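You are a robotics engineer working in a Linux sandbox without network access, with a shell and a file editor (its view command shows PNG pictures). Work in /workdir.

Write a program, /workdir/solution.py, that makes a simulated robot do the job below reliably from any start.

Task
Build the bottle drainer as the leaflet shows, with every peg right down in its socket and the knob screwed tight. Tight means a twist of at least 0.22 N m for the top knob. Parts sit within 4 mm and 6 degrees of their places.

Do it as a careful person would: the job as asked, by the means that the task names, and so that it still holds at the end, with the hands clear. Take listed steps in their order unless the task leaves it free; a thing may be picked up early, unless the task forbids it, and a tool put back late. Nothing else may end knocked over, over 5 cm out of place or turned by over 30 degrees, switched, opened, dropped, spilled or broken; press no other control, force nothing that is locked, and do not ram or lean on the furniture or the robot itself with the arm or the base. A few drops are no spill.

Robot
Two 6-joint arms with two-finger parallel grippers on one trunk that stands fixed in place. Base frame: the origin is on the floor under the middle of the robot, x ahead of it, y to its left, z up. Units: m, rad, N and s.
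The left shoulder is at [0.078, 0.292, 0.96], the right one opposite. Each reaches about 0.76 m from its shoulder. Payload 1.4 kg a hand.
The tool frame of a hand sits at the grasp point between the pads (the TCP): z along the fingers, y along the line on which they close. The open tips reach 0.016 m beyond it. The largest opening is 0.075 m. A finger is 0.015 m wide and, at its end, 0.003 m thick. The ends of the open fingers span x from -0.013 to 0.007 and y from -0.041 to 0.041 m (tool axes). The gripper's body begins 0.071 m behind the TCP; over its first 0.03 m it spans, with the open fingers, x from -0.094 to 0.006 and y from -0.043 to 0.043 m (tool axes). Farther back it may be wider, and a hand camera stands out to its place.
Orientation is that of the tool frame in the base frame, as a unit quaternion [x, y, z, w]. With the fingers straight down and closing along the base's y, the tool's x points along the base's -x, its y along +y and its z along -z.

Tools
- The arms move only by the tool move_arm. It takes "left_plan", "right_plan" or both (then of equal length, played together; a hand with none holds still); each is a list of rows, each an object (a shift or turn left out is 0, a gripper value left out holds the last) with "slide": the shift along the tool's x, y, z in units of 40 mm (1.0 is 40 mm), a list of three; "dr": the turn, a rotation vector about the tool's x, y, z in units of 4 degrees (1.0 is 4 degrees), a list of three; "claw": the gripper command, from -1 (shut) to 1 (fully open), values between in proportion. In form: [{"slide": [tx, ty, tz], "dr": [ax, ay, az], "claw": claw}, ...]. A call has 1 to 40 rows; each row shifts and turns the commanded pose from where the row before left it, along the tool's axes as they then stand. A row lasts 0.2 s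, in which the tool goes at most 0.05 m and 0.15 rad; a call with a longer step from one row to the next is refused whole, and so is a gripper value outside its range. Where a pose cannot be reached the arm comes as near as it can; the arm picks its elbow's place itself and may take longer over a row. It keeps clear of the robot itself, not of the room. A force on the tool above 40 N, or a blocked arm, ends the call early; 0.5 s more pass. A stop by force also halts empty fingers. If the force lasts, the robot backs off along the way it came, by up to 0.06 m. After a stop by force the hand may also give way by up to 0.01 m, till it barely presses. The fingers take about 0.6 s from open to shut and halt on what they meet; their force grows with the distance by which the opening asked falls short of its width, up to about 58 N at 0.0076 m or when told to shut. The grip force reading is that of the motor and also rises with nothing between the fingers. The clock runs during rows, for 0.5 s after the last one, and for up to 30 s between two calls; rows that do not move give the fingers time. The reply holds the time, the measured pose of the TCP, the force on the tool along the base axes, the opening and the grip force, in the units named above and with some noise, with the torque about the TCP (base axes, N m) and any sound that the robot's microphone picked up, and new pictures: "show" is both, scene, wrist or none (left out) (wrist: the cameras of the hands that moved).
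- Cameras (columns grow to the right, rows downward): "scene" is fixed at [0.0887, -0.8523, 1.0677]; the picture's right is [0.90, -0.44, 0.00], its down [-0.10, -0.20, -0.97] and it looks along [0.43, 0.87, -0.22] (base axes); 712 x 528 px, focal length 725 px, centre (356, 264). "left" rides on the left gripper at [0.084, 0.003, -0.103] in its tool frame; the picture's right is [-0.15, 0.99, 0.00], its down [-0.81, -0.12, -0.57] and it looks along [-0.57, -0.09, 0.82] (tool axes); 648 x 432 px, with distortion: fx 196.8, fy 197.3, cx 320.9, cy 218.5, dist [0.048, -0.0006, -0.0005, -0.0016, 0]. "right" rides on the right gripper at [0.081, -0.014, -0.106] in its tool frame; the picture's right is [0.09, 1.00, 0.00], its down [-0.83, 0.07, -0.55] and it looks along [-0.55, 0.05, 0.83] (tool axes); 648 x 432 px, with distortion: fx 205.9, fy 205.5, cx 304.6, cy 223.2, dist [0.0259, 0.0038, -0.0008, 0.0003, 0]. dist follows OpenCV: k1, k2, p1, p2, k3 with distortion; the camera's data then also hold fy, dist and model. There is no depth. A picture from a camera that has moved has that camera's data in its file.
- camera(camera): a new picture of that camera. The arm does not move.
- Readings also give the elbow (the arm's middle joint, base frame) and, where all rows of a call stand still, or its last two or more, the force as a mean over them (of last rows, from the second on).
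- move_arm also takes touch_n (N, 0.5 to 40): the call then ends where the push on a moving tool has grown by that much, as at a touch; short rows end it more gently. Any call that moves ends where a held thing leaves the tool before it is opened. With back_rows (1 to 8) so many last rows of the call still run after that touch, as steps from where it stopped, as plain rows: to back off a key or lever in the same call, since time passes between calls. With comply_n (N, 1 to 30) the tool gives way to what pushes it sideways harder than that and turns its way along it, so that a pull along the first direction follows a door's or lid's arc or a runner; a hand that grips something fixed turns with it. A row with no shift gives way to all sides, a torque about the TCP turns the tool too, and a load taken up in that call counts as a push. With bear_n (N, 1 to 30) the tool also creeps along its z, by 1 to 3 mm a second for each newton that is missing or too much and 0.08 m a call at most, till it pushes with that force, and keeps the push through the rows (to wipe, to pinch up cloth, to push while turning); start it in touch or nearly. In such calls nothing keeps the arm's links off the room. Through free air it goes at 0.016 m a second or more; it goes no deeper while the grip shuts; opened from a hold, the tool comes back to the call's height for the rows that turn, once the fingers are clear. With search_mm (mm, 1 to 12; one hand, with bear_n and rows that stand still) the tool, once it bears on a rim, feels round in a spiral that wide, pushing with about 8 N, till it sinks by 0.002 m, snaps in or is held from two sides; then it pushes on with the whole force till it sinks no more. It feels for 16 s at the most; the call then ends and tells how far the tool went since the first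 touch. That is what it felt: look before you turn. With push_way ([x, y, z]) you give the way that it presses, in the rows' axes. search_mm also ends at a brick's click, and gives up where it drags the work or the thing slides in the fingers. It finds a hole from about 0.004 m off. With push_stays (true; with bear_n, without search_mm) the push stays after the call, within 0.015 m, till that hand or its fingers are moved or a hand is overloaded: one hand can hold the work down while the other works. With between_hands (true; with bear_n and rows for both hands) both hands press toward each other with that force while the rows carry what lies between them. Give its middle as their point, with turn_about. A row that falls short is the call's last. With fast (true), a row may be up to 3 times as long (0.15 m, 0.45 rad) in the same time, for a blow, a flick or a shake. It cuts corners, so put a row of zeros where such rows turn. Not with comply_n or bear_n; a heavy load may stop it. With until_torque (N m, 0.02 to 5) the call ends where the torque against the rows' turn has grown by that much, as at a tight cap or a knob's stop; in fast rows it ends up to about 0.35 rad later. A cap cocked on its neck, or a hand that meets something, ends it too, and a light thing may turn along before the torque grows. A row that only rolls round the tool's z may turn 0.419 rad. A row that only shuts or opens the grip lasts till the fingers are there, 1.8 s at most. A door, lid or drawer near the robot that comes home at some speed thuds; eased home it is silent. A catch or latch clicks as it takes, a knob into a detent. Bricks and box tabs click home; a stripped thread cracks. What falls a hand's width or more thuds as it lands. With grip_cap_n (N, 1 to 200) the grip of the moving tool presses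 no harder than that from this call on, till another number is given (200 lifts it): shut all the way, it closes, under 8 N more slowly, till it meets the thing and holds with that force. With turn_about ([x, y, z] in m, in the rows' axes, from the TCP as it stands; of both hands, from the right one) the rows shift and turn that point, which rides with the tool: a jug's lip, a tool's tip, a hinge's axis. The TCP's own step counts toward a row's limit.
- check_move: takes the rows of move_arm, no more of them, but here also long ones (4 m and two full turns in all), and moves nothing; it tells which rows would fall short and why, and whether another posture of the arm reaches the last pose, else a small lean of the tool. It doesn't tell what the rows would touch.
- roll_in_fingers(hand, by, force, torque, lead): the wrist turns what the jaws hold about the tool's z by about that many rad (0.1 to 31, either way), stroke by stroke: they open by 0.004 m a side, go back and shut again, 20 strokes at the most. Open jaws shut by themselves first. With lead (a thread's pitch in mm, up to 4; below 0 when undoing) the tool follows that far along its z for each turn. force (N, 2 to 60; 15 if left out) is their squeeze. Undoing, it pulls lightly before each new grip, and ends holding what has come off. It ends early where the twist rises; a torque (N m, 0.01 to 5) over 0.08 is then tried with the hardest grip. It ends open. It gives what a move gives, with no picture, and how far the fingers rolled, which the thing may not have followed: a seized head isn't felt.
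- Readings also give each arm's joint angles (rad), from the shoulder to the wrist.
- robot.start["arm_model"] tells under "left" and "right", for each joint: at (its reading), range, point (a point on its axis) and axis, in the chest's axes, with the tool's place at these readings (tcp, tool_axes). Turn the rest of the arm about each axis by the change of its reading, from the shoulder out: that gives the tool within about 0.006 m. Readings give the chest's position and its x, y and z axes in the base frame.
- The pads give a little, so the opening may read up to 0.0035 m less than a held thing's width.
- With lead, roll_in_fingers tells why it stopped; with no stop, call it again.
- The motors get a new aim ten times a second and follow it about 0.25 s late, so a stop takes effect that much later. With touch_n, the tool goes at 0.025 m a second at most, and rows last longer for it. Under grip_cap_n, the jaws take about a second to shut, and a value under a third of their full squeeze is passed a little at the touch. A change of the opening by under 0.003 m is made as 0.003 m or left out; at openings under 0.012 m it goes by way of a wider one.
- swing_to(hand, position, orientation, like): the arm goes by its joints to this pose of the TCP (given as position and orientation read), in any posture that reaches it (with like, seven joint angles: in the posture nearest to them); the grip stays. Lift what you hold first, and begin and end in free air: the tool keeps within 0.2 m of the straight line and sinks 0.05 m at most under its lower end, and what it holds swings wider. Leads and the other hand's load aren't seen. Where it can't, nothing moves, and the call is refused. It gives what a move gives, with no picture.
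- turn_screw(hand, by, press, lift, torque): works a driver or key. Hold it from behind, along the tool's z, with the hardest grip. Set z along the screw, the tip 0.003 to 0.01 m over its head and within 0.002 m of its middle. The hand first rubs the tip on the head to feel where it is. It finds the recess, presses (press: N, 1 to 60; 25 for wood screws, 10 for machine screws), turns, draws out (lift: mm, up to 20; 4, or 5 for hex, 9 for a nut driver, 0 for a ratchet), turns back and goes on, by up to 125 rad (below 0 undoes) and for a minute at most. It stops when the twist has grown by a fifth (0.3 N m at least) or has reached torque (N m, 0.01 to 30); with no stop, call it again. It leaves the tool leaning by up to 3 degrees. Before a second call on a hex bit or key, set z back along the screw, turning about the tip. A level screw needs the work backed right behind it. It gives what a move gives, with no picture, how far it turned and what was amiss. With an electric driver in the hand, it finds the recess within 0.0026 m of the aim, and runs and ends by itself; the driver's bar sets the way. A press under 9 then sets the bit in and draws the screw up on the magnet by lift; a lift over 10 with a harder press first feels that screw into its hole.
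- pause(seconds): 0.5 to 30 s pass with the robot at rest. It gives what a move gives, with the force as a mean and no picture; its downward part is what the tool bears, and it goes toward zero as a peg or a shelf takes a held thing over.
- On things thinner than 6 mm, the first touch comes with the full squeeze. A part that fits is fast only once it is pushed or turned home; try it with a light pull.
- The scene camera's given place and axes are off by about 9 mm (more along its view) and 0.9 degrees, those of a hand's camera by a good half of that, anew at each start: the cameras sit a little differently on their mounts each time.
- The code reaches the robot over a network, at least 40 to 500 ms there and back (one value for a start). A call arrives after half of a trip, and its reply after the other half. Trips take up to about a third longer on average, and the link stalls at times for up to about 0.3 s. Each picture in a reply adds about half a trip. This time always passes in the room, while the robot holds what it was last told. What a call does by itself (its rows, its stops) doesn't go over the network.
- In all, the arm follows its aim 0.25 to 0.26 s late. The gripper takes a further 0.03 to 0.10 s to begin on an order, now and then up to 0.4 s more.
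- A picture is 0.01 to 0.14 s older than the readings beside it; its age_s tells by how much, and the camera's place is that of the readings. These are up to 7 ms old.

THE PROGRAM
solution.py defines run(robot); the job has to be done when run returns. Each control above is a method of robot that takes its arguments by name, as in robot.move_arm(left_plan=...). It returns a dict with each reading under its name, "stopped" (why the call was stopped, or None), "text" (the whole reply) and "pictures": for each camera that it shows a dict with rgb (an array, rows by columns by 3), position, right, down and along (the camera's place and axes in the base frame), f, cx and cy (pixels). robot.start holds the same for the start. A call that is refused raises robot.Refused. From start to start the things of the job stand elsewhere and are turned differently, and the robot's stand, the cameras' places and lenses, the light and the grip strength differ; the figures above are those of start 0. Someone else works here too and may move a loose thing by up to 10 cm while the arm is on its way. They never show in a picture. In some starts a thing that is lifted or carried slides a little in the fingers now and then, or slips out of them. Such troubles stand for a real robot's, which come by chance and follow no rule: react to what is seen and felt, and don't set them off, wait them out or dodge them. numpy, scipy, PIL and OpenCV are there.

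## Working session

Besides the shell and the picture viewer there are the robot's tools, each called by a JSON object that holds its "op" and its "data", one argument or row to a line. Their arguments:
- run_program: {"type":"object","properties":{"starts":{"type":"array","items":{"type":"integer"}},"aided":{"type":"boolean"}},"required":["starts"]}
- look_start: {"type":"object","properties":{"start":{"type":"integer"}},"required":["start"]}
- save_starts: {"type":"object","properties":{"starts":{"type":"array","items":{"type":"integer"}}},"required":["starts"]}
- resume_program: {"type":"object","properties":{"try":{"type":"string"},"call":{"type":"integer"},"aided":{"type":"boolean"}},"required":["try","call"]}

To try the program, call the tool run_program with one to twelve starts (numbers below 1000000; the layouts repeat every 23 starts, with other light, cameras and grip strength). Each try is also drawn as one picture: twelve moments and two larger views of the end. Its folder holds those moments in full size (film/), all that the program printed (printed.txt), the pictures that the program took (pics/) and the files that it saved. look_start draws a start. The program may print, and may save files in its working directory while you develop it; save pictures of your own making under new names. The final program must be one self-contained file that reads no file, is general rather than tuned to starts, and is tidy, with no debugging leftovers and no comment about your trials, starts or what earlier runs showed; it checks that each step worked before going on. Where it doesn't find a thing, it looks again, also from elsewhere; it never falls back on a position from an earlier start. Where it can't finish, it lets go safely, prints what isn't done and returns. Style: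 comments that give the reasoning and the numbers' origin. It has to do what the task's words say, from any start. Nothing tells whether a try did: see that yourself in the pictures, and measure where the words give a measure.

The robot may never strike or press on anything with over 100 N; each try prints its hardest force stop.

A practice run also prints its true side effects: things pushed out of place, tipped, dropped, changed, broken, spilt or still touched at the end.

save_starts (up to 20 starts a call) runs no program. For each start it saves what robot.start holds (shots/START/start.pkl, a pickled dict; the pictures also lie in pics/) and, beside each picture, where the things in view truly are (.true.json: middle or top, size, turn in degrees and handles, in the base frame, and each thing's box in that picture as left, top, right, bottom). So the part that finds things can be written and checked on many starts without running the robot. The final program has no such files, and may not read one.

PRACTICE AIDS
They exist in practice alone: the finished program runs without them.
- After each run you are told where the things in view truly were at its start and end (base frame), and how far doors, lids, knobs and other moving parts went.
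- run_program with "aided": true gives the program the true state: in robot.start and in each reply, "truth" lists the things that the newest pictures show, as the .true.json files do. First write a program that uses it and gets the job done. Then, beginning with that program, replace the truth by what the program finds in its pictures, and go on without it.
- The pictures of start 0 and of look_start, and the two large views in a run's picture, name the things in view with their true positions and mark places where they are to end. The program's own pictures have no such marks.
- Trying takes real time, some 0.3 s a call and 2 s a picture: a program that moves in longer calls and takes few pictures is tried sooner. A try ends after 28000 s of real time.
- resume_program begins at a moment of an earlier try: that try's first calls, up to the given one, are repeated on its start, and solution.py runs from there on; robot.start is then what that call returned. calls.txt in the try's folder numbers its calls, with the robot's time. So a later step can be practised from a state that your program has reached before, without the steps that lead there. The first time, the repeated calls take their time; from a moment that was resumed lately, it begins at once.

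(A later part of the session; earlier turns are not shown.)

```bash
cd /workdir && cat src/40_view.py src/75_space.py
```

```text
# ---------------------------------------------------------------- fitting shapes to pictures

class Belief:
    """All that the cameras measure (arm errors, table, scale, poses), as one Gaussian."""

    def __init__(self):
        self.x, self.P = np.zeros(0), np.zeros((0, 0))

    def add(self, sigma, mean=0.0):
        at = slice(len(self.x), len(self.x) + len(sigma))
        self.x = np.r_[self.x, np.zeros(len(sigma)) + mean]
        self.P = block_diag(self.P, np.diag(np.square(sigma)))
        return at

    def forget(self, at, keep=0.0):
        self.x[at] *= keep
        self.P[at] *= keep
        self.P[:, at] *= keep

    def loosen(self, at, spread):
        self.P[at, at] += spread @ spread.T

    def tie(self, index, source, factor):
        """Lets one unknown go along with another."""
        self.P[index] += factor * self.P[source]
        self.P[:, index] += factor * self.P[:, source]

    def measure(self, H, value, noise):
        """A Kalman update that discounts a value far from what was expected."""
        S, miss = H @ self.P @ H.T + noise, value - H @ self.x
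        gain = self.P @ H.T @ inv(S) / max(1, miss @ inv(S) @ miss / (4 * len(miss)))
        self.x, self.P = self.x + gain @ miss, self.P - gain @ H @ self.P

    def save(self):
        return self.x.copy(), self.P.copy()

    def restore(self, saved):
        self.x, self.P = saved[0].copy(), saved[1].copy()


def sample(image, px):
    if not px.size:
        return np.zeros(px.shape[:-1] + image.shape[2:], image.dtype)
    flat = px.reshape(len(px), -1, 2).astype(np.float32)
    out = cv2.remap(image, flat, None, cv2.INTER_LINEAR)
    return out.reshape(px.shape[:-1] + image.shape[2:])


class View:
    """A picture freed of lens distortion, with its colour gradients."""

    def __init__(self, picture, camera):
        rgb = np.ascontiguousarray(picture['rgb'], np.uint8)
        self.camera, self.size = camera, np.array(rgb.shape[1::-1])
        self.f, self.centre = picture['f'], np.array([picture['cx'], picture['cy']])
        ideal = np.array([[self.f, 0, self.centre[0]], [0, self.f, self.centre[1]], [0, 0, 1]])
        lens = ideal.copy()
        lens[1, 1] = picture.get('fy', self.f)
        source = cv2.initUndistortRectifyMap(lens, np.array(picture.get('dist', np.zeros(5)), float),
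                                             None, ideal, tuple(self.size), cv2.CV_32FC2)[0]
        self.rgb = cv2.remap(rgb, source, None, cv2.INTER_CUBIC, borderMode=cv2.BORDER_REPLICATE)
        self.valid = np.all((source > 2) & (source < self.size - 3), axis=2)
        self.smooth = cv2.GaussianBlur(self.rgb.astype(np.float32), (0, 0), 0.6)
        self.gx = cv2.Scharr(self.smooth, -1, 1, 0) / 32
        self.gy = cv2.Scharr(self.smooth, -1, 0, 1) / 32
        self.grain = max(0.8, float(np.percentile(norm(self.gx[::3, ::3]), 45)))
        self.fields, self.report = {}, {}

    def project(self, X):
        return self.centre + self.f * X[..., :2] / np.maximum(X[..., 2:], 1e-3)

    def inside(self, px):
        ok = np.all((px > 2) & (px < self.size - 3), axis=-1)
        at = np.where(ok[..., None], px, 0).astype(int)
        return ok & self.valid[at[..., 1], at[..., 0]]

    def agreement(self, px, normal, blur):
        """How well the picture's edges at these pixels run across these normals: -1 to 1."""
        if blur not in self.fields:
            xx, yy, xy = ((a * b).sum(2) for a, b in
                          ((self.gx, self.gx), (self.gy, self.gy), (self.gx, self.gy)))
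            field = np.dstack([xx - yy, 2 * xy]) / (xx + yy + (4 * self.grain) ** 2)[..., None]
            self.fields[blur] = cv2.GaussianBlur(field, (0, 0), blur) * self.valid[..., None]
        nx, ny = normal[..., 0], normal[..., 1]
        found = sample(self.fields[blur], px)
        return found[..., 0] * (nx * nx - ny * ny) + found[..., 1] * 2 * nx * ny

    def edges_near(self, px, normal, dark, reach):
        """The picture's edges across each point: their offsets in pixels and how clear they are."""
        offsets = np.arange(-reach - 1, reach + 1.1, 0.5)
        at = np.clip(px[:, None] + offsets[:, None] * normal[:, None], 1, self.size - 2)
        gx, gy = sample(self.gx, at), sample(self.gy, at)
        nx, ny = normal.T[:, :, None, None]
        slope = gx * nx + gy * ny
        across, along = norm(slope), norm(gx * ny - gy * nx)[:, 1:-1]
        a, b, c = across[:, :-2], across[:, 1:-1], across[:, 2:]
        peak = (b > a) & (b >= c) & (~dark[:, None] | (slope.sum(2)[:, 1:-1] > 0))
        clarity = peak * b ** 2 / (b ** 2 + 4 * along ** 2 + (2.5 * self.grain) ** 2)
        # A weak ripple beside a strong edge is that edge's halo or shadow.
        clarity *= np.minimum(1, 2 * b / (cv2.dilate(b, np.ones((1, 11), np.uint8)) + 1e-6))
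        return offsets[1:-1] + 0.25 * peak * (c - a) / np.maximum(2 * b - a - c, 1e-6), clarity


class Outline:
    """The edge points that some bodies should show in a view, and how each moves with its body."""

    def __init__(self, view, bodies, hiders):
        to_camera = inv(view.camera.pose())
        poses = [to_camera @ body.pose() for body in bodies]
        solids = {h: h.shape.placed(to_camera @ h.pose(), h.halo) for h in [*hiders, *bodies]}
        columns, self.whole = [], np.zeros(len(bodies))
        for k, (body, T) in enumerate(zip(bodies, poses)):
            X, tangent, out, tag, facing = body.shape.edges(inv(T)[:3, 3])
            X = apply(T, X)
            px = view.project(X)
            step = view.project(X + body.shape.spacing * tangent @ T[:3, :3].T) - px
            # Points less than three pixels apart share their blur and count for less.
            weight = np.minimum(norm(step) / 3, 1)
            self.whole[k] = weight[facing].sum()
            i = np.flatnonzero(facing & (X[:, 2] > 0.02) & view.inside(px))
            # Its own solids are shrunk, or they would hide the points that lie on them.
            i = i[~hidden(X[i], merge({**solids, body: body.shape.placed(T, -0.4 * MM)}.values()))]
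            normal = unit(step[i] @ [[0, 1], [-1, 0]])
            outward = view.project(X[i] + MM * out[i] @ T[:3, :3].T) - px[i]
            normal *= np.where((normal * outward).sum(1) < 0, -1, 1)[:, None]
            columns.append((X[i], px[i], normal, weight[i], tag[i] == DARK, np.full(len(i), k)))
        X, self.px, self.normal, self.weight, self.dark, self.owner = map(np.concatenate, zip(*columns))
        # Each body has seven unknowns: a twist about the camera, and how far blur swells its outline.
        n = len(X)
        by_shift = np.concatenate([np.tile(view.f * np.eye(2), (n, 1, 1)),
                                   (view.centre - self.px)[..., None]], axis=2) / X[:, 2, None, None]
        flow = np.zeros((n, 2, len(bodies), 7))
        flow[np.arange(n), :, self.owner] = np.concatenate(
            [by_shift, np.cross(X[:, None], by_shift), self.normal[..., None]], axis=2)
        self.flow = flow.reshape(n, 2, 7 * len(bodies))
        self.across = np.einsum('nij,ni->nj', self.flow, self.normal)
        self.seen = self.total(1)

    def total(self, values):
        return np.bincount(self.owner, self.weight * values, len(self.whole))


class Fit:
    """Corrects the belief until the bodies' edges lie on the picture's (a robust Kalman update).

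    Afterwards seen tells how much edge each body should show and support how much of it is there.
    """

    NOISE = 0.7     # pixels; wider than the scatter of an edge, since neighbours err together
    SLOP = np.r_[mm(0.15, 0.15, 0.3), 0.0006, 0.0006, 0.0006, 0.25]     # errors shared by a whole body

    def __init__(self, belief, view, bodies, hiders, span=35):
        prior, slop = belief.x.copy(), np.tile(self.SLOP, len(bodies)) ** 2
        self.bodies, self.hits = bodies, np.zeros(len(bodies))
        own = np.zeros(len(slop))
        for reach in (None, 5, 3, 2):
            line = Outline(view, bodies, hiders)
            if line.seen.sum() < 3:
                belief.x = prior
                break
            H = self.coupling(view.camera, bodies)
            S = H @ belief.P @ H.T + np.diag(slop)
            if reach is None:
                belief.x = prior + belief.P @ H.T @ np.linalg.solve(S, self.scan(view, line, S, span))
                continue
            offsets, clarity = view.edges_near(line.px, line.normal, line.dark, reach)
            mean, twists = H @ (prior - belief.x), own
            for spread in np.array([0.6, 0.5, 0.4, 0.35, 0.35]) * reach:
                found, trust = self.match(offsets, clarity, line.across @ twists, spread)
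                JW = line.across.T * line.weight * trust / max(self.NOISE, 0.5 * spread) ** 2
                information = JW @ line.across
                gain = inv(np.eye(len(S)) + information @ S)
                pull = gain @ (JW @ (found - line.across @ mean))
                twists = mean + S @ pull
            belief.x, own = prior + belief.P @ H.T @ pull, slop * pull
        else:
            P = belief.P - belief.P @ H.T @ gain @ information @ H @ belief.P
            belief.P = (P + P.T) / 2
            self.hits = line.total(self.match(offsets, clarity, line.across @ twists, 0.8)[1])
        self.seen, self.whole = line.seen, line.whole
        self.support = self.hits / np.maximum(self.seen, 4)
        self.score = self.hits.sum() / max(self.seen.sum(), 4)

    @staticmethod
    def coupling(camera, bodies):
        """How each body's twist about the camera depends on the belief."""
        T = camera.pose()
        # A change of scale about the camera itself doesn't show, so only its shift is left.
        A = np.vstack([np.c_[adjoint(inv(T)), np.r_[T[:3, 3] @ T[:3, :3], 0, 0, 0]], np.zeros(7)])
        motion = camera.motion()
        return np.vstack([A @ (body.motion() - motion) for body in bodies])

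    @staticmethod
    def match(offsets, clarity, expected, spread):
        trust = clarity * np.exp(-0.5 * ((offsets - expected[:, None]) / spread) ** 2)
        best = np.arange(len(trust)), trust.argmax(1)
        return offsets[best], trust[best]

    @staticmethod
    def scan(view, line, S, span):
        """Tries a grid over the least certain ways in which the outline can move; gives the best twists."""
        i = np.searchsorted(np.cumsum(line.weight), (np.arange(200) + 0.5) / 200 * line.weight.sum())
        root = np.linalg.cholesky(S)
        modes = root @ np.linalg.svd(line.across[i] @ root, full_matrices=False)[2][:4].T
        flow = line.flow[i] @ modes
        sigma = np.percentile(np.abs(line.across[i] @ modes), 85, axis=0) + 1e-6
        step = 2.0
        while np.prod(1 + 2 * (np.minimum(3 * sigma, span) // step)) > 9000:
            step += 0.5
        grid = np.array(list(itertools.product(*(np.arange(-k, k + 1) for k in np.minimum(3 * sigma, span) // step))))
        grid *= step / sigma
        if len(grid) == 1:
            return np.zeros(len(S))
        px = line.px[i] + (grid @ flow.reshape(-1, 4).T).reshape(len(grid), -1, 2)
        score = view.agreement(px, line.normal[i], 0.6 * step).mean(1) - 0.002 * norm(grid) ** 2
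        return modes @ grid[score.argmax()]


# ---------------------------------------------------------------- planning moves

DOWN = turn(np.pi * EY)     # the hand pointing straight down, with its camera toward the robot


def slant(bearing, pitch):
    """The hand turned to a bearing, with its fingers raised forward from straight down by pitch."""
    return hinge(2, bearing) @ hinge(1, -np.asarray(pitch)) @ DOWN


class Space:
    """The room that one arm has, with its fingers so far open and with what it holds."""

    MARGIN = 18 * MM        # on the way from one place to another
    LEEWAY = 0.05           # rad kept from the joints' limits
    DICE = np.random.default_rng(0)

    def __init__(self, scene, arm, opening=None, ignore=(), alone=False):
        self.hand = arm.hand
        things = [t for t in scene.known() if t not in ignore]
        other = next(c for c in scene.cameras if c is not arm.camera)
        limbs = [Limb(other.hand, k, s) for k, s in [*LINKS.items(), (6, other.shape), (6, other.hand.shape)]]
        self.solids = merge([BODY, *(limb.shape.placed(limb.pose(), 15 * MM) for limb in limbs if not alone),
                             *(t.shape.placed(t.pose()) for t in things if t.base is not arm.hand)])
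        gap = max(arm.hand.gap, arm.opening) if opening is None else opening
        held = [carry(inv(arm.hand.pose()) @ t.pose(), t.shape.balls) for t in things if t.base is arm.hand]
        self.balls = np.vstack([hand_shape(int(round(gap / MM))).balls, arm.camera.shape.balls, *held])
        # Until the table has been surveyed, the arm stays above the height of the post.
        self.floor = scene.table.height + (0 if scene.surveyed else 0.245)

    def spheres(self, q):
        F = frames(self.hand.side, q)
        return np.concatenate([carry(F[6], self.balls), *(carry(F[k], s.balls) for k, s in LINKS.items())], axis=-2)

    def clearance(self, q):
        B = self.spheres(q)
        return np.minimum(gaps(B, self.solids, 0.03), B[..., 2] - B[..., 3] - self.floor).min(-1)

    def cost(self, poses, least=0.0):
        """Rates rows of poses that belong together: the nearer a limit or a thing the worse, inf if barred."""
        q = self.hand.solve(poses)
        ok, cost = leeway(q).min(-1) > 0, np.full(q.shape[:-2], np.inf)
        if ok.any():
            q = q[ok]
            room, clear, stretched = self.hand.leeway(q).min(-1), self.clearance(q).min(-1), stretch(q).max(-1)
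            twisted = norm(q[:, 0, 4:] - [np.pi / 2, 0]) ** 2
            cramped = np.exp(-np.maximum(clear, 0) / 0.006)
            cost[ok] = np.where((room > self.LEEWAY) & (clear > least),
                                0.25 * twisted + 2 * np.exp(-room / 0.1) + 3 * stretched + 10 * stretched ** 2
                                + 3 * cramped + 6 * cramped ** 4, np.inf)
        return cost

    def route(self, goal):
        """Postures along a clear way to a posture: the shortest through a net of raised stopovers."""
        start, rng = self.hand.q, self.DICE
        ends = np.array([start, goal])
        at_ends = self.clearance(ends)
        # Beyond the work stand the leaflet, bottles and a wall: no stopover lies farther out than need be.
        farthest = max(0.56, norm(self.spheres(ends)[..., :2] - shoulder(self.hand.side)[:2]).max() + 0.02)

        def between(a, b, step):
            return np.linspace(a, b, 2 + int(norm((b - a) * LEVER) / step))[1:]

        def clear(q):
            # Near either end there is only as much room as that end leaves.
            need = (at_ends - 2 * MM + 8 * margin * norm((q[:, None] - ends) * LEVER)).min(1)
            return self.clearance(q) > np.minimum(need, margin)

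        for count, scatter, margin in ((0, 0, self.MARGIN), (60, 0.12, self.MARGIN), (200, 0.35, self.MARGIN),
                                       (200, 0.2, self.MARGIN / 3)):
            stops = start + np.clip(rng.uniform(-0.2, 1.2, (count, 1)), 0, 1) * (goal - start)
            stops += rng.uniform(0, 3 * scatter, (count, 2)) @ [[0, -1, 0, 0.5, 0, 0], [0, -0.3, -1, 0.8, 0, 0]]
            stops += rng.normal(0, scatter, (count, 6)) * [0.6, 0.3, 0.3, 1, 1, 1]
            # Some more lie all round both ends, to lead out of tight places.
            near = np.tile(fk(self.hand.side, ends), (count // 5, 1, 1))
            near[:, :3, 3] += 0.05 * unit(rng.normal(0.7 * EZ, 1, (len(near), 3)))
            stops = np.vstack([stops, self.hand.solve(near)])
            stops = stops[self.hand.leeway(stops) > self.LEEWAY]
            out = norm(self.spheres(stops)[..., :2] - shoulder(self.hand.side)[:2]).max(1, initial=0)
            nodes = np.vstack([ends, stops[clear(stops) & (out < farthest)]])
            length, passed = norm((nodes[:, None] - nodes) * LEVER) + 0.03, set()
            for _ in range(150):
                total, towards = dijkstra(length, indices=1, return_predecessors=True)
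                if np.isinf(total[0]):
                    break
                legs = [(0, towards[0])]
                while legs[-1][1] != 1:
                    legs.append((legs[-1][1], towards[legs[-1][1]]))
                for a, b in legs:
                    if (a, b) not in passed and not clear(between(nodes[a], nodes[b], 0.01)).all():
                        length[a, b] = length[b, a] = np.inf
                        break
                    passed.add((a, b))
                else:
                    path = np.vstack([start, *(between(nodes[a], nodes[b], 0.035) for a, b in legs)])
                    return np.vstack([path[1:-1], path[-1] + 0.3 * (path[-2] - path[-1]), goal])
        raise Trouble('there is no clear way for the arm')

    def viewpoint(self, camera, point, distance, pitch, aside=0.0):
        """A posture from which the camera sees a point, as near to the view asked for as can be."""
        to_point = point - shoulder(self.hand.side)
        turned, tilted, farther, skewed = np.array(list(itertools.product(
            np.arange(-60, 61, 20) * DEG, np.arange(-30, 46, 15) * DEG, (1, 1.25, 1.6, 2.1), (-0.5, 0, 0.5)))).T
        T = slant(np.arctan2(to_point[1], to_point[0]) + aside + turned, pitch + tilted)
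        # The part of the picture that the fingers leave free lies a little off the tool's z.
        sight = distance * farther[:, None] * unit([-0.22, 0, 0.97] + skewed[:, None] * EY)
        T[:, :3, 3] = point - (T[:, :3, :3] @ (camera.mount[:3, 3] + sight)[..., None])[..., 0]
        cost = self.cost(T[:, None], self.MARGIN) + 2 * turned ** 2 + 3 * tilted ** 2 + 3 * np.log(farther) + skewed ** 2
        planes, bounds = self.solids
        for k in np.argsort(cost)[:np.isfinite(cost).sum()]:
            eye = apply(T[k], camera.mount[:3, 3])
            short = (point - eye) * (1 - 0.06 / norm(point - eye))
            if not hidden(short[None], (planes @ shift(eye), bounds - [*eye, 0]))[0]:
                return self.hand.solve(T[k])
        raise Trouble('there is no place to look from')
```

```bash
cd /workdir && cat src/30_parts.py src/55_bodies.py; cat dev/dbg.py dev/sum.py dev/v.sh dev/lib.py
```

```text
# ---------------------------------------------------------------- the drainer's parts
# Sizes are those of a set at scale 1, measured in close-up pictures; all parts of a set share one
# scale, which the cameras find. Each part's origin is the middle of its foot, with z up.

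STACK = 55 * MM         # height of a hub, and of the spacer
BOSS = 30 * MM          # top of the dish's boss, on which the stack rests
POST = 203 * MM         # tip of the post's threaded stud
HEX_TOP = 184 * MM      # where the post's taper ends and its full hexagon begins
RIM = 113.4 * MM        # radius of the dish's blue rim
PEG = 115 * MM
SOCKET = 30 * MM        # depth of a hub's socket
RACK_TOP = 28 * MM
HEX = turn(30 * DEG * EZ)       # the hexagons have their flats on the x axis


def mm(*values):
    return np.array(values, float) * MM


def mouth(azimuth):
    """Pose of a socket's mouth on its hub; the sockets lean outward by 35 degrees."""
    return turn(azimuth * EZ) @ pose(rot(35 * DEG * EY), mm(41.45, 0, 33.4))


# The green sockets stand on the hexagon's flats, the red ones on its corners.
MOUTHS = {name: [mouth((first + 60 * k) * DEG) for k in range(6)]
          for name, first in (('green hub', 0), ('red hub', 30))}
RACK_HOLES = [shift(mm(x, y, 5)) for x in (-25, 25) for y in (-45, 0, 45)]


def dish_shape(keyed):
    """Until it is known which way the post's hexagon faces, the post counts as round."""
    s = Shape()
    s.lathe(mm((0, 0), (98.1, 0), (98.1, 2)))
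    s.torus(RIM, 30.9 * MM, 2.76 * MM)
    s.lathe(mm((21.4, 14.8), (21.4, 15.8), (19.8, 30), (0, 30)))
    r = 9.22 if keyed else 8.8
    s.lathe(mm((r, 32), (r, 184), (4.4, 193.6)), HEX, sides=6 if keyed else 0)
    s.lathe(mm((3.65, 194.6), (3.65, 202.7), (0, 202.7)))
    s.rod(*mm(97, 0, 14), r1=104 * MM)
    s.rod(*mm(20, 0, 30))
    s.rod(*mm(r, 0, 184), HEX, sides=6 if keyed else 12)
    s.rod(*mm(3.65, 184, 202.7))
    ring = s.ring(14)
    for a, b in zip(ring, np.roll(ring, 1, 0)):
        s.solid([r * u + z * EZ for u in (a, b) for r, z in mm((100, 14), (104, 14), (114, 28), (117, 28))])
    return s


def hub_shape(mouths):
    s = Shape()
    s.lathe(mm((32.7, 0), (32.7, 0.4), (0, 0.4)))
    s.lathe(mm((16.15, 2), (16.15, 54.9), (9.55, 54.9), (9.55, 0)), HEX, sides=6)
    s.rod(*mm(32.7, 0, 1))
    s.rod(*mm(16.15, 0, 54.9), HEX, sides=6)
    s.beads(mm(0, 0, 10), mm(0, 0, 45), 17 * MM)
    for T in mouths:
        s.lathe(mm((10.17, -36), (10.17, 0), (7.9, 0), (6.8, -2)), T)
        s.rod(*mm(10.17, -38, 0), T)
        s.beads(*apply(T, mm((0, 0, -32), (0, 0, -5))), 12 * MM)
    return s


def spacer_shape():
    s = Shape()
    s.lathe(mm((9.5, 0), (16, 0), (16, 54.8), (9.5, 54.8), (9.5, 0)))
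    s.rod(*mm(16, 0, 54.8))
    s.beads(mm(0, 0, 10), mm(0, 0, 45), 18 * MM)
    return s


def knob_shape():
    s = Shape(1.5 * MM)
    s.lathe(mm((0, 0), (12.6, 0), (12.6, 14)), tag=DARK)
    s.lathe(mm((12.6, 14), (17, 15.4), (17, 29.4), (12, 32.5)), tag=DARK)
    s.rod(*mm(12.6, 0, 15))
    s.rod(*mm(17, 15.4, 29.4))
    s.beads(mm(0, 0, 12), mm(0, 0, 22), 18 * MM)
    return s


def peg_shape():
    s = Shape(2 * MM)
    s.lathe(mm((0, 0), (5.15, 0), (6.5, 2.25), (6.5, 112.75), (5.15, 115), (0, 115)), tag=SMOOTH)
    s.rod(*mm(6.5, 1, 114))
    s.beads(mm(0, 0, 4), mm(0, 0, 111), 7.5 * MM)
    return s


def rack_shape():
    s = Shape(4 * MM)
    corners = mm((45, 65, 0), (-45, 65, 0), (-45, -65, 0), (45, -65, 0))
    faces, up = (EY, -EX, -EY, EX), RACK_TOP * EZ
    for k, (a, b) in enumerate(zip(corners, np.roll(corners, -1, 0))):
        s.line(a, b, faces[k], -EZ)
        s.line(a + up, b + up, faces[k], EZ)
        s.line(a, a + up, faces[k], faces[k - 1])
    s.box(corners[2], corners[0] + up)
    return s


SHAPES = {'dish': dish_shape(keyed=False), 'rack': rack_shape(),
          **{name: hub_shape(mouths) for name, mouths in MOUTHS.items()},
          'spacer': spacer_shape(), 'knob': knob_shape(), 'peg': peg_shape()}
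KEYED_DISH = dish_shape(keyed=True)


# ---------------------------------------------------------------- the hand
# In the tool's axes, from the gripper's description and its outline in the hand cameras.

OPEN = 0.075


def finger_outline(gap):
    """The edges of both fingers that stand out against the room."""
    s = Shape(1.5 * MM)
    for side in (-1, 1):
        def at(x, thickness, z):
            return mm(x, side * thickness, z) + side * gap / 2 * EY
        s.line(at(6.43, 2.29, 14.95), at(6.43, 7.16, -12.25), EX, side * EY, tag=DARK)
        s.line(at(6.43, 7.16, -12.25), at(6.43, 19.54, -42), EX, side * EY, tag=DARK)
        s.line(at(6.43, 0.5, 14.95), at(6.43, 1.8, 14.95), EX, EZ, tag=DARK)
        s.line(at(4.43, 0, 14.95), at(-7.02, 0, 14.95), -side * EY, 0.1 * EZ, tag=DARK)
        s.line(at(-7.02, 0, 14.95), at(-36.45, 0, -27), -side * EY, -0.1 * EX, tag=DARK)
    return s


@functools.lru_cache(None)
def hand_shape(gap_mm):
    """The hand's solids, which block its camera's view, and beads that fill it."""
    s, half = Shape(), gap_mm / 2
    z, thickness, back = (15, -12, -27, -42, -52, -64), (2.3, 7.2, 13.4, 19.5, 23, 23), (-7, -26, -36.5, -58, -94, -94)
    for side in (-1, 1):
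        for k in range(4):
            s.solid([mm(x, side * (half + u), z[i]) for i in (k, k + 1)
                     for x in (6.4, back[i]) for u in (0, thickness[i])])
        for level in (13, 8, 2, -5, -13, -23, -34, -46, -58):
            r = max(2, np.interp(-level, np.negative(z), thickness) / 2 + 0.5)
            rear = np.interp(-level, np.negative(z), back)
            y = side * (half + r - 0.7)
            s.beads(mm(6.4 - 0.7 * r, y, level), mm(rear + 0.7 * r, y, level), r * MM, 6 * MM)
    width = max(48, half + 24)
    s.box(mm(-94, -width, -80), mm(6.4, width, -52))
    s.box(mm(-80, -36, -200), mm(-8, 36, -80))
    for x in (-10, -33, -56, -79):
        s.beads(mm(x, -36, -76), mm(x, 36, -76), 19 * MM)
    s.beads(mm(-44, 0, -105), mm(-44, 0, -166), 35 * MM)
    return s


# ---------------------------------------------------------------- what the belief describes
# Each body has pose(), and motion(): how that pose depends on the belief, as seven rows (shift at
# the base's origin, turn, change of scale about that origin).

class Table:
    def __init__(self, belief):
        # First guesses only (a usual table, parts of nominal size); the pictures give both.
        self.belief, self.at, self.scale_at = belief, belief.add([0.025], 0.72), belief.add([0.05], 1.0)

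    @property
    def height(self):
        return self.belief.x[self.at][0]

    @property
    def scale(self):
        return self.belief.x[self.scale_at][0]

    def pose(self):
        return shift(self.height * EZ)

    def motion(self):
        M = np.zeros((7, len(self.belief.x)))
        M[2, self.at] = 1
        return M


def spread(across, along, tilt, yaw):
    """Standard deviations of a pose: mm across and along z, degrees of tilt and about z."""
    return np.r_[mm(across, across, along), np.array([tilt, tilt, yaw]) * DEG]


class Thing:
    """A part that stands on the table, sits on another part or is held by a hand: its parent."""

    halo = 0.5 * MM

    def __init__(self, table, name):
        self.table, self.belief, self.name, self.shape = table, table.belief, name, SHAPES[name]
        self.at, self.parent, self.local = self.belief.add(np.zeros(6)), None, np.eye(4)
        self.lost = False       # a picture has shown that it isn't where it is believed to be

    def put(self, parent, local, sigma, pivot=None):
        self.parent, self.local = parent, local
        self.belief.forget(self.at)
        self.loosen(sigma, pivot)

    def loosen(self, sigma, pivot=None):
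        """Adds doubt, in the parent's axes; the turns are about the pivot, or about its own foot."""
        arm = np.zeros(3) if pivot is None else pivot - self.in_parent()[:3, 3]
        self.belief.loosen(self.at, adjoint(shift(arm)) * sigma)

    def face(self, yaw, sigma):
        """Sets its turn about the parent's z anew."""
        self.local = pose(rot(yaw * EZ), self.local[:3, 3])
        self.belief.forget(self.at.stop - 1)
        self.loosen(np.r_[np.zeros(5), sigma])

    def pass_to(self, parent):
        """Gives it a new parent where it is, keeping what is known of its pose."""
        T, before = self.pose(), self.motion()
        self.parent, self.local = parent, rigid(inv(parent.pose()) @ T)
        self.belief.x[self.at] = 0
        after = self.motion()
        own, after[:, self.at] = after[:6, self.at].copy(), 0
        A, P = np.linalg.solve(own, (before - after)[:6]), self.belief.P
        P[self.at] = A @ P
        P[:, self.at] = P @ A.T

    @property
    def base(self):
        """The table or the hand that bears it in the end; None while it isn't found."""
        return self.parent.base if isinstance(self.parent, Thing) else self.parent

    def rides_on(self, other):
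        return self is other or isinstance(self.parent, Thing) and self.parent.rides_on(other)

    def in_parent(self):
        x = self.belief.x[self.at]
        return pose(rot(x[3:]) @ self.local[:3, :3], self.local[:3, 3] + x[:3])

    def pose(self):
        T = self.parent.pose() @ self.in_parent()
        return T if isinstance(self.parent, Thing) else T @ zoom(self.table.scale)

    def motion(self):
        M, foot = self.parent.motion(), self.pose()[:3, 3]
        M[:6, self.at] = adjoint(pose(rigid(self.parent.pose())[:3, :3], foot))
        if not isinstance(self.parent, Thing):
            M[:, self.table.scale_at.start] = np.r_[-foot, 0, 0, 0, 1] / self.table.scale
        return M


class Hand:
    """Where a hand truly is: its motors' angles plus the errors that the pictures reveal.

    The sizes of these errors come from fitting this model to pictures taken in many postures.
    """

    FLEX = np.array([0, 0.86, 0.4, 5.5, 14, 0]) * 1e-3      # rad per N m of the arm's own weight
    PLAY = np.array([2.4, 0.7, 0.2, 0.3, 0.7, 0.8]) * 1e-3  # rad that a link trails its motor
    WOBBLE = np.array([0.8, 1.0, 1.0, 1.8, 1.8, 1.8]) * 1e-3    # what is left, changing with the posture
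    MOST = 0.15     # rad: the amendment grows as the elbow straightens, and is cut short at this size
    halo = 1.5 * MM

    def __init__(self, belief, side):
        self.belief, self.side = belief, side
        self.offsets, self.wobble = belief.add([0.035, 0.008, 0.009, 0.045, 0.022, 0.04]), belief.add(self.WOBBLE)
        # The readings are amended as if the arm's base stood elsewhere, such that in spite of the
        # joints' offsets the TCP is about right while the hand points down.
        self.footing = belief.add([0.002, 0.003, 0.002, 0.004, 0.007, 0.005], [0, 0, 0, 0, -0.021, 0])
        for part, joint, lever in ((0, 2, 0.24), (0, 3, 0.24), (2, 3, -0.044), (5, 0, -side), (5, 4, 0.33 * side)):
            belief.tie(self.footing.start + part, self.offsets.start + joint, lever)
        self.motors, self.drive, self.gap = np.zeros(6), np.zeros(6), OPEN
        self.sag, self.known = np.zeros(6), (None, None, None)

    def moved(self, motors, drive, torques=0.0):
        """Takes new motor angles, the way (-1 to 1) in which each leans on its link, and what it exerts."""
        keep = 0.97 * np.exp(-np.abs(motors - self.motors).sum() / 0.8)
        self.belief.forget(self.wobble, keep)
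        self.belief.loosen(self.wobble, np.diag(self.WOBBLE) * np.sqrt(1 - keep ** 2))
        self.motors, self.drive, self.sag = motors, drive, self.flex(motors, torques)

    def loosen(self):
        self.belief.loosen(self.wobble, np.diag(6 * self.WOBBLE))

    def flex(self, q, torques):
        return self.FLEX * (weight_torques(self.side, frames(self.side, q)) - torques)

    @property
    def shape(self):
        return hand_shape(int(round(self.gap / MM)))

    def amendment(self, motors):
        """The joints' step that stands in for the displaced base, the share of it that is made, and its map."""
        F, at = frames(self.side, motors), shift(shoulder(self.side))
        footing, inverse = self.belief.x[self.footing], damped_inverse(jacobian(self.side, F))
        move = (at @ nudge(footing) @ inv(at) @ F[6] - F[6])[..., :3, 3:]
        step = (inverse[..., :3] @ move)[..., 0] + inverse[..., 3:] @ footing[3:]
        return step, np.minimum(1, self.MOST / np.abs(step).max(-1, keepdims=True)), inverse

    def motors_for(self, q, rounds=8):
        motors = bare = q - self.belief.x[self.offsets] - self.belief.x[self.wobble]
        for _ in range(rounds):
            step, share, _ = self.amendment(np.nan_to_num(motors))
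            motors = bare - share * step
        return motors

    def posture(self):
        """The links' true angles and poses."""
        x = self.belief.x
        bare = self.motors + x[self.offsets] + x[self.wobble] + self.sag - self.PLAY * self.drive
        key = bare.tobytes() + x[self.footing].tobytes()
        if self.known[0] != key:
            step, share, _ = self.amendment(self.motors)
            self.known = key, bare + share * step, frames(self.side, bare + share * step)
        return self.known[1:]

    @property
    def q(self):
        return self.posture()[0]

    def pose(self, link=6):
        return self.posture()[1][link]

    def solve(self, T):
        return ik(self.side, T)

    def leeway(self, q):
        return np.minimum(leeway(self.motors_for(q - self.sag, 2)), leeway(q) + 0.02)

    def motion(self):
        step, share, inverse = self.amendment(self.motors)
        rate, k = inverse @ adjoint(shift(shoulder(self.side) - self.pose()[:3, 3])), np.abs(step).argmax()
        M = np.zeros((7, len(self.belief.x)))
        M[:6, self.offsets] = M[:6, self.wobble] = screws(self.side, self.posture()[1])
        M[:6, self.footing] = M[:6, self.offsets] @ (share * (rate - (share < 1) * np.outer(step / step[k], rate[k])))
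        return M


class Limb:
    """A shape that rides on a link of an arm."""

    halo = 0.0

    def __init__(self, hand, link, shape):
        self.hand, self.link, self.shape, self.motion = hand, link, shape, hand.motion

    def pose(self):
        return self.hand.pose(self.link)


class Camera:
    """A hand's camera; it sits some millimetres and tenths of a degree off its stated place."""

    def __init__(self, hand, picture):
        self.hand, self.at = hand, hand.belief.add([0.003, 0.003, 0.005, 0.005, 0.005, 0.005])
        axes = Rotation.from_matrix(np.array([picture[k] for k in ('right', 'down', 'along')]).T)
        self.mount = inv(fk(hand.side, hand.motors)) @ pose(axes.as_matrix(), picture['position'])
        # Its housing, a cube of 24 mm behind the lens, and the bar that carries it from the gripper's motor.
        root, housing = mm(-14, 0, -110), apply(self.mount, mm(0, 0, -12))
        corners = np.array(list(itertools.product((-1, 1), repeat=3))) @ self.mount[:3, :3].T
        self.shape = Shape()
        self.shape.solid(housing + 16 * MM * corners)
        self.shape.solid([p + mm(0, y, z) for p in (root, housing) for y in (-9, 9) for z in (-9, 9)])
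        self.shape.beads(root, housing, 9 * MM)
        for corner in housing + 7 * MM * corners:
            self.shape.beads(corner, corner, 9 * MM)

    def pose(self):
        return self.hand.pose() @ self.mount @ nudge(self.hand.belief.x[self.at])

    def motion(self):
        M = self.hand.motion()
        M[:6, self.at] = adjoint(self.pose())
        return M


# development only: printing and overlays
import pickle, time, sys, traceback, zlib, base64
np.set_printoptions(suppress=True, linewidth=200, precision=3)
DBG = dict(shots=0, level=0, n=0, calls=0, t=0, truth=[], file=None, save=True, states=True)
def log(level, *a):
    if DBG['file']: print(*a, file=DBG['file'], flush=True)
    if level <= DBG['level']: print(*a)
def overlay(scene, view, k=1.5, text=''):
    im = cv2.resize((255*(view.rgb/255.)**.8).astype(np.uint8), None, fx=k, fy=k, interpolation=cv2.INTER_CUBIC)
    if scene.known():
        o = Outline(view, scene.known(), scene.hiders(view))
        if len(o.px):
            tr = Fit.match(*view.edges_near(o.px, o.normal, o.dark, 2), np.zeros(len(o.px)), .9)[1]
            keep = np.diff(np.r_[0, np.cumsum(o.weight)//1]) > 0
            for p, t in zip(o.px[keep], tr[keep]):
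                q = ((p+.5)*k-.5)*8
                cv2.circle(im, (int(q[0]), int(q[1])), 5, (0, 255, 255) if t > .35 else (255, 0, 255), -1, cv2.LINE_AA, 3)
    im = np.ascontiguousarray(im[::-1, ::-1])
    cv2.putText(im, str(text), (5, 25), 0, 0.7, (255, 255, 0), 2)
    return im
class Pick(pickle.Pickler):
    def persistent_id(s, o):
        if isinstance(o, Spy): return 'robot'
        if isinstance(o, Shape):
            for k, v in [*SHAPES.items(), ('keyed', KEYED_DISH)]:
                if v is o: return 'shape:' + k
        if isinstance(o, type) and o.__module__ == Shape.__module__: return 'class:' + o.__name__
def dumps(o):
    import io; f = io.BytesIO(); Pick(f, 2).dump(o); return zlib.compress(f.getvalue(), 1)
def loads(b, robot=None):
    import io
    class Un(pickle.Unpickler):
        def persistent_load(s, i):
            if i == 'robot': return robot
            k, n = i.split(':')
            return globals()[n] if k == 'class' else {**SHAPES, 'keyed': KEYED_DISH}[n]
    return Un(io.BytesIO(zlib.decompress(b))).load()
def trace(crew, arm, view, T0):
    S = crew.scene; DBG['n'] += 1; E = inv(T0) @ arm.hand.pose()
    who = '<'.join(f.name for f in traceback.extract_stack()[-2:-6:-1] if f.name not in ('look', 'run', '<module>', '_run_code'))
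    rep = ' '.join('%s%s %.2f/%d' % (t.name[:3], '!' * t.lost, S.support(view, t), S.tally(view, t)[1]) for t in S.things if t in view.report and (t.name != 'peg' or t.parent not in S.racks))
    log(1, 'P%d c%d t%.0f' % (DBG['n'], DBG['calls'], DBG['t']), arm.name, who, (E[:3, 3]*1e3).round(1), rep, 'z %.4f s %.3f' % (S.table.height, S.table.scale))
    for t in S.things:
        if t.parent is arm.hand: log(1, '   in hand', (t.in_parent()[:3, 3]*1e3).round(1), t.in_parent()[:3, 2], 'x', (S.belief.x[t.at]*1e3).round(1), 'gap', arm.hand.gap)
    if DBG['save']:
        with open('views.pkl', 'ab') as f: pickle.dump(dict(n=DBG['n'], shot=view.shot, arm=arm.name, state=[(a.hand.motors, a.hand.drive, a.hand.gap) for a in crew.arms], T=view.camera.pose(), who=who), f)
        cv2.imwrite('o%03d.jpg' % DBG['n'], overlay(S, view, 1.5, '%d %s %s' % (DBG['n'], arm.name[0], who))[..., ::-1], [1, 85])
def keep(crew, name):
    if DBG['states']: open('s_%s_c%d.bin' % (name, DBG['calls']), 'wb').write(dumps(crew))
_view_init = View.__init__
def _init(s, picture, camera):
    _view_init(s, picture, camera); s.shot = DBG['shots']
View.__init__ = _init
class Spy:
    def __init__(s, robot):
        s.r = robot; s.start = robot.start; s.Refused = robot.Refused; DBG['file'] = open('dbg.txt', 'w'); DBG['truth'] = robot.start.get('truth', [])
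        with open('calls.pkl', 'wb') as f: pickle.dump(('start', {**s.start, 'pictures': {c: {k: v for k, v in p.items() if k != 'rgb'} for c, p in (s.start.get('pictures') or {}).items()}}), f)
    def __getattr__(s, n):
        def call(**kw):
            DBG['calls'] += 1
            r = getattr(s.r, n)(**kw); DBG['t'] = r.get('time', DBG['t'])
            if n != 'camera': DBG['last'] = r
            else: DBG['shots'] += 1
            with open('calls.pkl', 'ab') as f: pickle.dump((n, {**r, 'pictures': {c: {k: v for k, v in p.items() if k != 'rgb'} for c, p in (r.get('pictures') or {}).items()}}), f)
            if r.get('truth'): DBG['truth'] = r['truth']
            odd = [l for l in r['text'].split('\n') if l and not l.startswith(('time', 'left', 'right', 'chest', 'stops so far'))]
            if odd and n != 'camera': log(1, '   >>', n, DBG['calls'], odd)
            return r
        return call
NAMES = {'drip dish': 'dish', 'wooden spacer': 'spacer', 'top knob': 'knob', 'drainer peg': 'peg', 'peg block': 'rack'}
def compare(crew, level=1):
    out = []
    for t in DBG['truth']:
        n = NAMES.get(t['name'], t['name']); c = [x for x in crew.scene.known() if x.name == n]
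        if not c: continue
        mid = lambda x: apply(x.pose(), EZ * {'peg': .0575, 'dish': .1015, 'knob': .017, 'rack': .014}.get(n, .0275))
        x = min(c, key=lambda x: norm(mid(x) - t['centre']))
        if n == 'peg' and x.parent in crew.scene.racks and norm(mid(x) - t['centre']) < .012: continue
        out.append('%s %s' % (n[:3], ((mid(x) - t['centre']) * 1e3).round(1)) + (' %.1f' % wrap(np.arctan2(*x.pose()[1::-1, 0]) / DEG - t.get('yaw', 0), 60) if n in ('dish', *MOUTHS) else ''))
    log(level, '   vs truth', '; '.join(out))
# sum.py run : one line per step
import sys,re,glob
for d in sorted(glob.glob('/workdir/runs/'+sys.argv[1].replace('_','_start')+('' if '_' in sys.argv[1] else '_*'))):
    print('==',d.split('/')[-1]);cur=[];P=0;c=0
    for l in open(d+'/dbg.txt'):
        w=l.replace('[',' ').replace(']',' ').split()
        if not w: continue
        if re.match(r'P\d+',w[0]): P=w[0];c=w[1]
        elif w[0]=='near': k=0
        elif w[0]=='in' and w[1]!='hand':
            k+=1
            if k>3: cur.append('i(%.0f,%.0f,%.0f)'%tuple(map(float,w[1:4])))
        elif w[0]=='tip' and abs(float(w[1]))>1.5: cur.append('tip'+w[1])
        elif w[0]=='push': last='p%s(%.0f,%.0f,%.1f)'%(w[1],float(w[2]),float(w[3]),float(w[4])+float(w[5]));cur=[x for x in cur if not x.startswith('p') or x is not cur[-1]]+[last]
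        elif w[0]=='proud': cur.append('PR%s%s'%(w[1],'T' if float(w[2])>.47 and float(w[4])<1.5 else 'F'))
        elif w[0]=='turned': cur.append('T'+w[1])
        elif w[0]=='found' and int(str(P)[1:] or 0)>21: cur.append('F:'+w[1])
        elif w[0]=='second' and w[3]=='True' and int(str(P)[1:] or 0)>21: cur.append('S'+w[2])
        elif w[0]=='TROUBLE': cur.append('!!'+' '.join(w[w.index('P')-4:w.index('P')]))
        elif w[0]=='done' and w[1] not in('raise','find') and w[-2]!='table':
            if len(sys.argv)>2 or len(cur)>3 or any(x.startswith('PR') and (abs(float(x[2:-1]))>2 or x[-1]!='T') for x in cur): print(P,c,w[2][:3],w[3][:5],w[-3][:1],' '.join(cur)[:330])
            cur=[]
        elif w[0]=='done': cur=[]
#!/bin/bash
# v.sh run fromP toP [extra exclude]
sed -n "/^P$2 /,/^P$3 /p" /workdir/runs/${1/_/_start}/dbg.txt | grep -v -E "cand|LAG|option|key |fingers 0${4:+|$4}" | sed 's/ z 0\..*//; s/  */ /g; s/\[ /[/g; s/\. / /g; s/ \]/]/g' | cut -c1-${W:-150}
import glob,sys,pickle,json,time
for f in sorted(glob.glob('/workdir/src/[0-9]*.py')): exec(compile(open(f).read(),f,'exec'))
from ld import *
np.set_printoptions(suppress=True,linewidth=200,precision=3)
def truth(s):
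    th={}
    for s2 in (s%23,s%23+23):
      for f in glob.glob(f'/workdir/shots/{s2}/pics/000_*.true.json'):
        for t in json.load(open(f))['things']: th.setdefault((t['name'],tuple(np.round(t['centre'][:2],3))),t)
      if len(th)>=16: break
    return list(th.values())
def layout(s):
    T=truth(s);d=[t for t in T if 'dish' in t['name']][0];sc=(d['size'][0]+d['size'][2])/.435;zt=d['foot_top_z'][0]
    L={}
    for t in T:
        n={'drip dish':'dish','wooden spacer':'spacer','top knob':'knob'}.get(t['name'],t['name'])
        if n in SHAPES: L[n]=pose(rot(EZ*t['yaw']*DEG),t['centre'][:2]+[zt])
    Q=np.array([t['centre'] for t in T if 'drainer peg' in t['name']])
    for sg in(1,-1):
        q=Q[Q[:,1]*sg>0][:,:2]
        u,s_,vt=np.linalg.svd(q-q.mean(0));L['rack%d'%sg]=pose(rot(EZ*np.arctan2(vt[1,1],vt[1,0])),[*q.mean(0),zt])
    return L,sc,zt
exec(open('/workdir/dev/dbg.py').read())
def truth(s):
    th={}
    for f in glob.glob(f'/workdir/shots/{s}/pics/000_*.true.json'):
        for t in json.load(open(f))['things']: th[(t['name'],tuple(t['centre']))]=t
    return list(th.values())
def rundir(r): return glob.glob('/workdir/runs/'+r.replace('_','_start'))[0]
def state(r,name): return loads(open(sorted(glob.glob(rundir(r)+f'/s_{name}*.bin'))[0],'rb').read())
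def picture(r,n):
    f=sorted(glob.glob(rundir(r)+'/pics/*.png'),key=lambda f:int(f.split('/')[-1].split('_')[0]))[n+2];p=json.load(open(f[:-3]+'json'));p['rgb']=cv2.imread(f)[:,:,::-1];return p

def records(r,name):
    f=open(rundir(r)+'/'+name+'.pkl','rb');L=[]
    try:
        while 1: L.append(pickle.load(f))
    except EOFError: return L

class End(BaseException): pass
class Replay:
    "gives the recorded replies of a run from a call on (the run must have begun at call 0)"
    class Refused(Exception): pass
    def __init__(s,r,call,last=10**6):
        s.r,s.C,s.i,s.last=r,records(r,'calls'),call,last;DBG.update(save=False,states=False,calls=call)
        DBG['shots']=sum(n=='camera' for n,_ in s.C[:call+1]);DBG['n']=DBG['shots']+10*(call>20)
    def __getattr__(s,n):
        def call(**kw):
            s.i+=1
            if s.i>=min(len(s.C),s.last) or s.C[s.i][0]!=n: raise End(s.i,n)
            x=dict(s.C[s.i][1]);DBG['calls']=s.i
            if x.get('truth'): DBG['truth']=x['truth']
            if n=='camera': DBG['shots']+=1;x['pictures']={kw['camera']:picture(s.r,DBG['shots'])}
            return x
        return call
def replay(r,call,last=10**6):
    c=state(r,'%03d'%call);R=Replay(r,call,last)
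    for a in c.arms: a.robot=R
    return c
```

```bash
cd /workdir && python dev/sum.py 024 | cut -c1-200
```

```text
== 024_start0
P60 c224 peg 5 g T-1 i(-1,0,-5) p13(-3,0,0.8) PR0.7T
P69 c269 peg 6 g T-1 i(-0,2,-5) p13(-2,-1,0.8) PR0.0T
P70 c272 ove the g PR1.5T PR1.3T PR2.3T PR1.8T PR1.8T PR1.9T
P92 c351 the knob t PR8.2T
P141 c521 the knob k T0 T0 T0 T0 T0 T0 T0 T0 T0 T0 T0 T0 T0 T0 T0 T0 T0 T0 T0 T0 T-6 T-112 !!the left arm's reach T-115
P168 c667 peg 4 r T1 i(-0,1,-5) p13(-2,-1,1.0) PR1.5T
P178 c725 peg 5 r T2 i(-0,0,-6) p10(-1,0,1.1) PR1.7T
P185 c758 ove the r PR1.5T PR1.5T PR1.2F PR1.3T PR2.6T PR1.8T
P187 c762 eve peg r PR1.4F PR0.2T
== 024_start1
P27 c50 the green g S19 i(0,0,-8) i(-1,-0,-31) PR0.3T
P67 c253 peg 6 g T13 F:dish i(-0,-0,-6) p13(-3,0,-1.7) PR1.3T
P68 c256 ove the g PR1.9T PR1.8T PR-0.0F PR2.4T PR2.3T PR3.9F
P117 c611 eve peg r PR1.8T PR6.4F PR1.6F PR1.9F !!not in its seat i(-9,4,-1) i(-12,2,-2) tip10.8 i(-8,-1,-4) tip7.2 S1 i(-11,-2,-3) i(-16,-3,4) tip13.6 S1 !!the right arm's reach tip-2.8 i(-14,-4,-6) 
P130 c659 the red r i(0,-0,-6) i(-0,-1,-29) F:peg PR0.0T
P136 c680 the knob t PR6.8T
P169 c795 the knob k T0 T0 T0 T0 T0 T0 T0 T0 T0 T0 T0 T0 T0 T0 T0 T-131
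P185 c848 dow what i !!not where it was !!fingers missed the peg !!fingers missed the peg !!fingers missed the peg !!fingers missed the peg !!fingers missed the peg !!fingers missed the peg S19 !!fing
== 024_start10
P30 c62 the green g T1 i(1,-1,-7) i(-0,-1,-29) PR0.5T
P69 c257 peg 6 g T8 i(0,0,-7) p13(-2,1,-0.5) PR-1.3T
P70 c260 ove the g PR8.0T PR1.9T PR2.4T PR1.5T PR28.1T PR1.7T
P74 c268 eve peg r PR2.1T PR1.8F PR10.0F PR1.6T
P98 c361 the red r T-1 T-1 T-1 T-1 i(-1,-0,-7) i(1,-1,-29) PR0.1T
P98 c361 dow what i !!knob to its seat !!knob to its seat !!knob to its seat !!knob to its seat !!knob to its seat !!knob to its seat !!knob to its seat !!knob to its seat
== 024_start16
P54 c182 peg 4 g T1 i(-1,1,-5) p19(-4,-1,-3.1) PR0.7T
P63 c227 peg 5 g T0 i(-1,2,-6) p19(-4,1,-3.9) PR1.2T
P72 c273 peg 6 g T0 i(-0,0,-5) p10(-2,-1,-1.2) PR0.6T
P73 c276 ove the g PR1.9T PR2.1T PR7.1T PR1.8T PR2.3T PR1.3F
P122 c587 eve peg r PR2.1T PR0.4F PR2.1F PR2.0F !!not in its seat i(5,-6,-1) i(4,-9,-1) i(-4,-11,3) tip9.6 i(-10,1,-5) tip9.6 i(-8,2,-4) tip8.4 i(-7,-3,-6) !!does not go in tip7.2 i(-4,0,0) tip5.6 !!t
P146 c681 the knob t T0 PR6.5T
P189 c831 the knob k T0 T0 T0 T0 T0 T0 T0 T0 T0 T0 T0 T0 T0 T0 T0 T0 T0 T0 T0 T0 T-76
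P196 c871 peg 1 r i(-4,0,-2) tip4.8 i(-1,-0,-8) p10(-2,-0,0.4) PR2.0T
P202 c903 peg 2 r F:peg i(-1,-0,-7) p22(-1,1,1.4) PR-0.6T
P225 c976 dow what i !!not where it was S19 !!fingers missed the peg S19 !!not where it was !!not where it was S19 !!not where it was !!not where it was S19 !!not where it was S19 S19 S19 S19 S19 !!se
== 024_start21
P42 c141 peg 2 g i(-3,5,-1) i(-2,3,-2) i(-3,5,-1) i(-0,-0,-6) p19(-4,-2,-3.3) PR1.9T
P48 c170 peg 3 g i(-1,-2,-5) p16(0,2,-1.6) PR2.1T
P57 c215 peg 4 g T1 i(-0,1,-5) p13(-3,-1,-1.6) PR1.7T
P66 c258 peg 5 g T1 i(-0,1,-5) p10(-2,-1,-0.9) PR1.6T
P75 c302 peg 6 g T0 i(-0,1,-6) p13(-2,-1,-1.7) PR0.8T
P76 c305 ove the g PR1.5F PR1.6T PR1.8T PR2.3T PR2.0T PR1.9T
P78 c309 eve peg r PR3.4F PR1.4T
P108 c420 the knob t T1 S1 !!not caught the thread !!sat in the fingers PR7.1T
P157 c591 the knob k T0 T0 T0 T0 T0 T0 T0 T0 T0 T0 T0 T0 T0 T0 T0 T0 T0 T0 T0 T0 T0 T0 T0 T-38
P184 c725 peg 4 r T1 i(-1,-1,-9) p13(-3,-4,0.9) PR1.4T
P202 c820 peg 6 r T1 T2 i(-1,0,-8) p10(-2,-1,1.1) PR0.2T
P203 c824 ove the r PR26.1F PR0.3T PR0.9T PR1.7T PR1.0T PR1.9T
P205 c828 eve peg r PR1.8F PR1.7T
== 024_start6
P39 c108 peg 2 g i(-0,2,-6) p10(-0,-0,0.3) PR2.6T
P45 c136 peg 3 g i(-0,-1,-6) p10(-2,1,-0.1) PR2.2T
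P66 c244 peg 6 g T1 i(-0,1,-6) p13(-3,0,0.3) PR1.9T
P67 c248 ove the g PR2.4T PR1.9T PR1.5T PR2.0T PR1.7F PR2.4T
P83 c305 the red r S19 S19 i(-1,-1,-8) i(-1,-0,-29) PR0.1T
P91 c329 the knob t !!not where it was F:knob PR7.4T
P139 c496 the knob k T0 T0 T0 T0 T0 T0 T0 T0 T0 T0 T0 T0 T0 T0 T0 T0 T0 T0 T0 T0 T0 T0 T-53
P172 c665 peg 5 r T2 i(-0,-2,-6) p16(-2,-2,0.8) PR1.7T
P181 c713 peg 6 r T1 i(-0,0,-8) p10(-0,-2,0.8) PR1.7T
P182 c716 ove the r PR2.3F PR2.1T PR2.7T PR1.9T PR2.6T PR2.3T
P232 c857 dow what i PR5.7F PR1.9F PR4.8F !!not in its seat F:peg S19 F:dish !!not where it was F:peg T2 F:peg T61 T1 !!not where it was S19 !!not where it was F:peg !!peg to its seat !!peg to its sea
== 024_start7
P30 c67 the green g T-1 i(1,-0,-9) i(-0,1,-32) PR0.4T
P63 c231 peg 5 g T1 i(-0,0,-8) p13(-4,-0,-3.0) PR1.1T
P72 c274 peg 6 g T2 i(-0,1,-7) p13(-3,-0,-3.2) PR1.3T
P73 c277 ove the g PR1.9T PR2.6T PR0.0F PR2.6T PR1.9T PR3.5F
P98 c467 eve peg r PR1.8T PR2.8F PR1.6F PR1.8F !!not in its seat F:peg i(5,6,-1) i(10,6,2) i(12,5,1) i(12,1,-2) i(11,2,0) i(12,-2,0) !!does not go in tip12.8 i(-10,0,-5) tip9.2 S1 i(-0,0,-2) tip10.4 i
P141 c627 dow what i T0 S1 !!not caught the thread !!sat in the fingers S1 !!not caught the thread !!the right arm's reach !!sat in the fingers S1 !!not caught the thread !!the right arm's reach !!sat
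== 024_start8
P39 c95 the green g T1 T1 T1 T1 i(-0,-0,-7) i(-0,-1,-30) PR0.4T
P78 c298 peg 6 g T3 i(-1,1,-6) p19(-5,1,-1.9) PR1.1T
P79 c301 ove the g PR1.7T PR1.6T PR0.0F PR2.2T PR2.0T PR1.3F
P148 c809 dow what i PR2.6T PR-0.8F PR3.9F PR-0.2F !!not in its seat i(-9,6,-1) i(-11,7,-1) tip-1.6 i(-13,-1,-2) tip10.4 i(1,-2,-9) p22(2,-8,1.2) PR33.5F F:peg PR3.7F PR-2.8F PR3.8F !!not in its seat 
```

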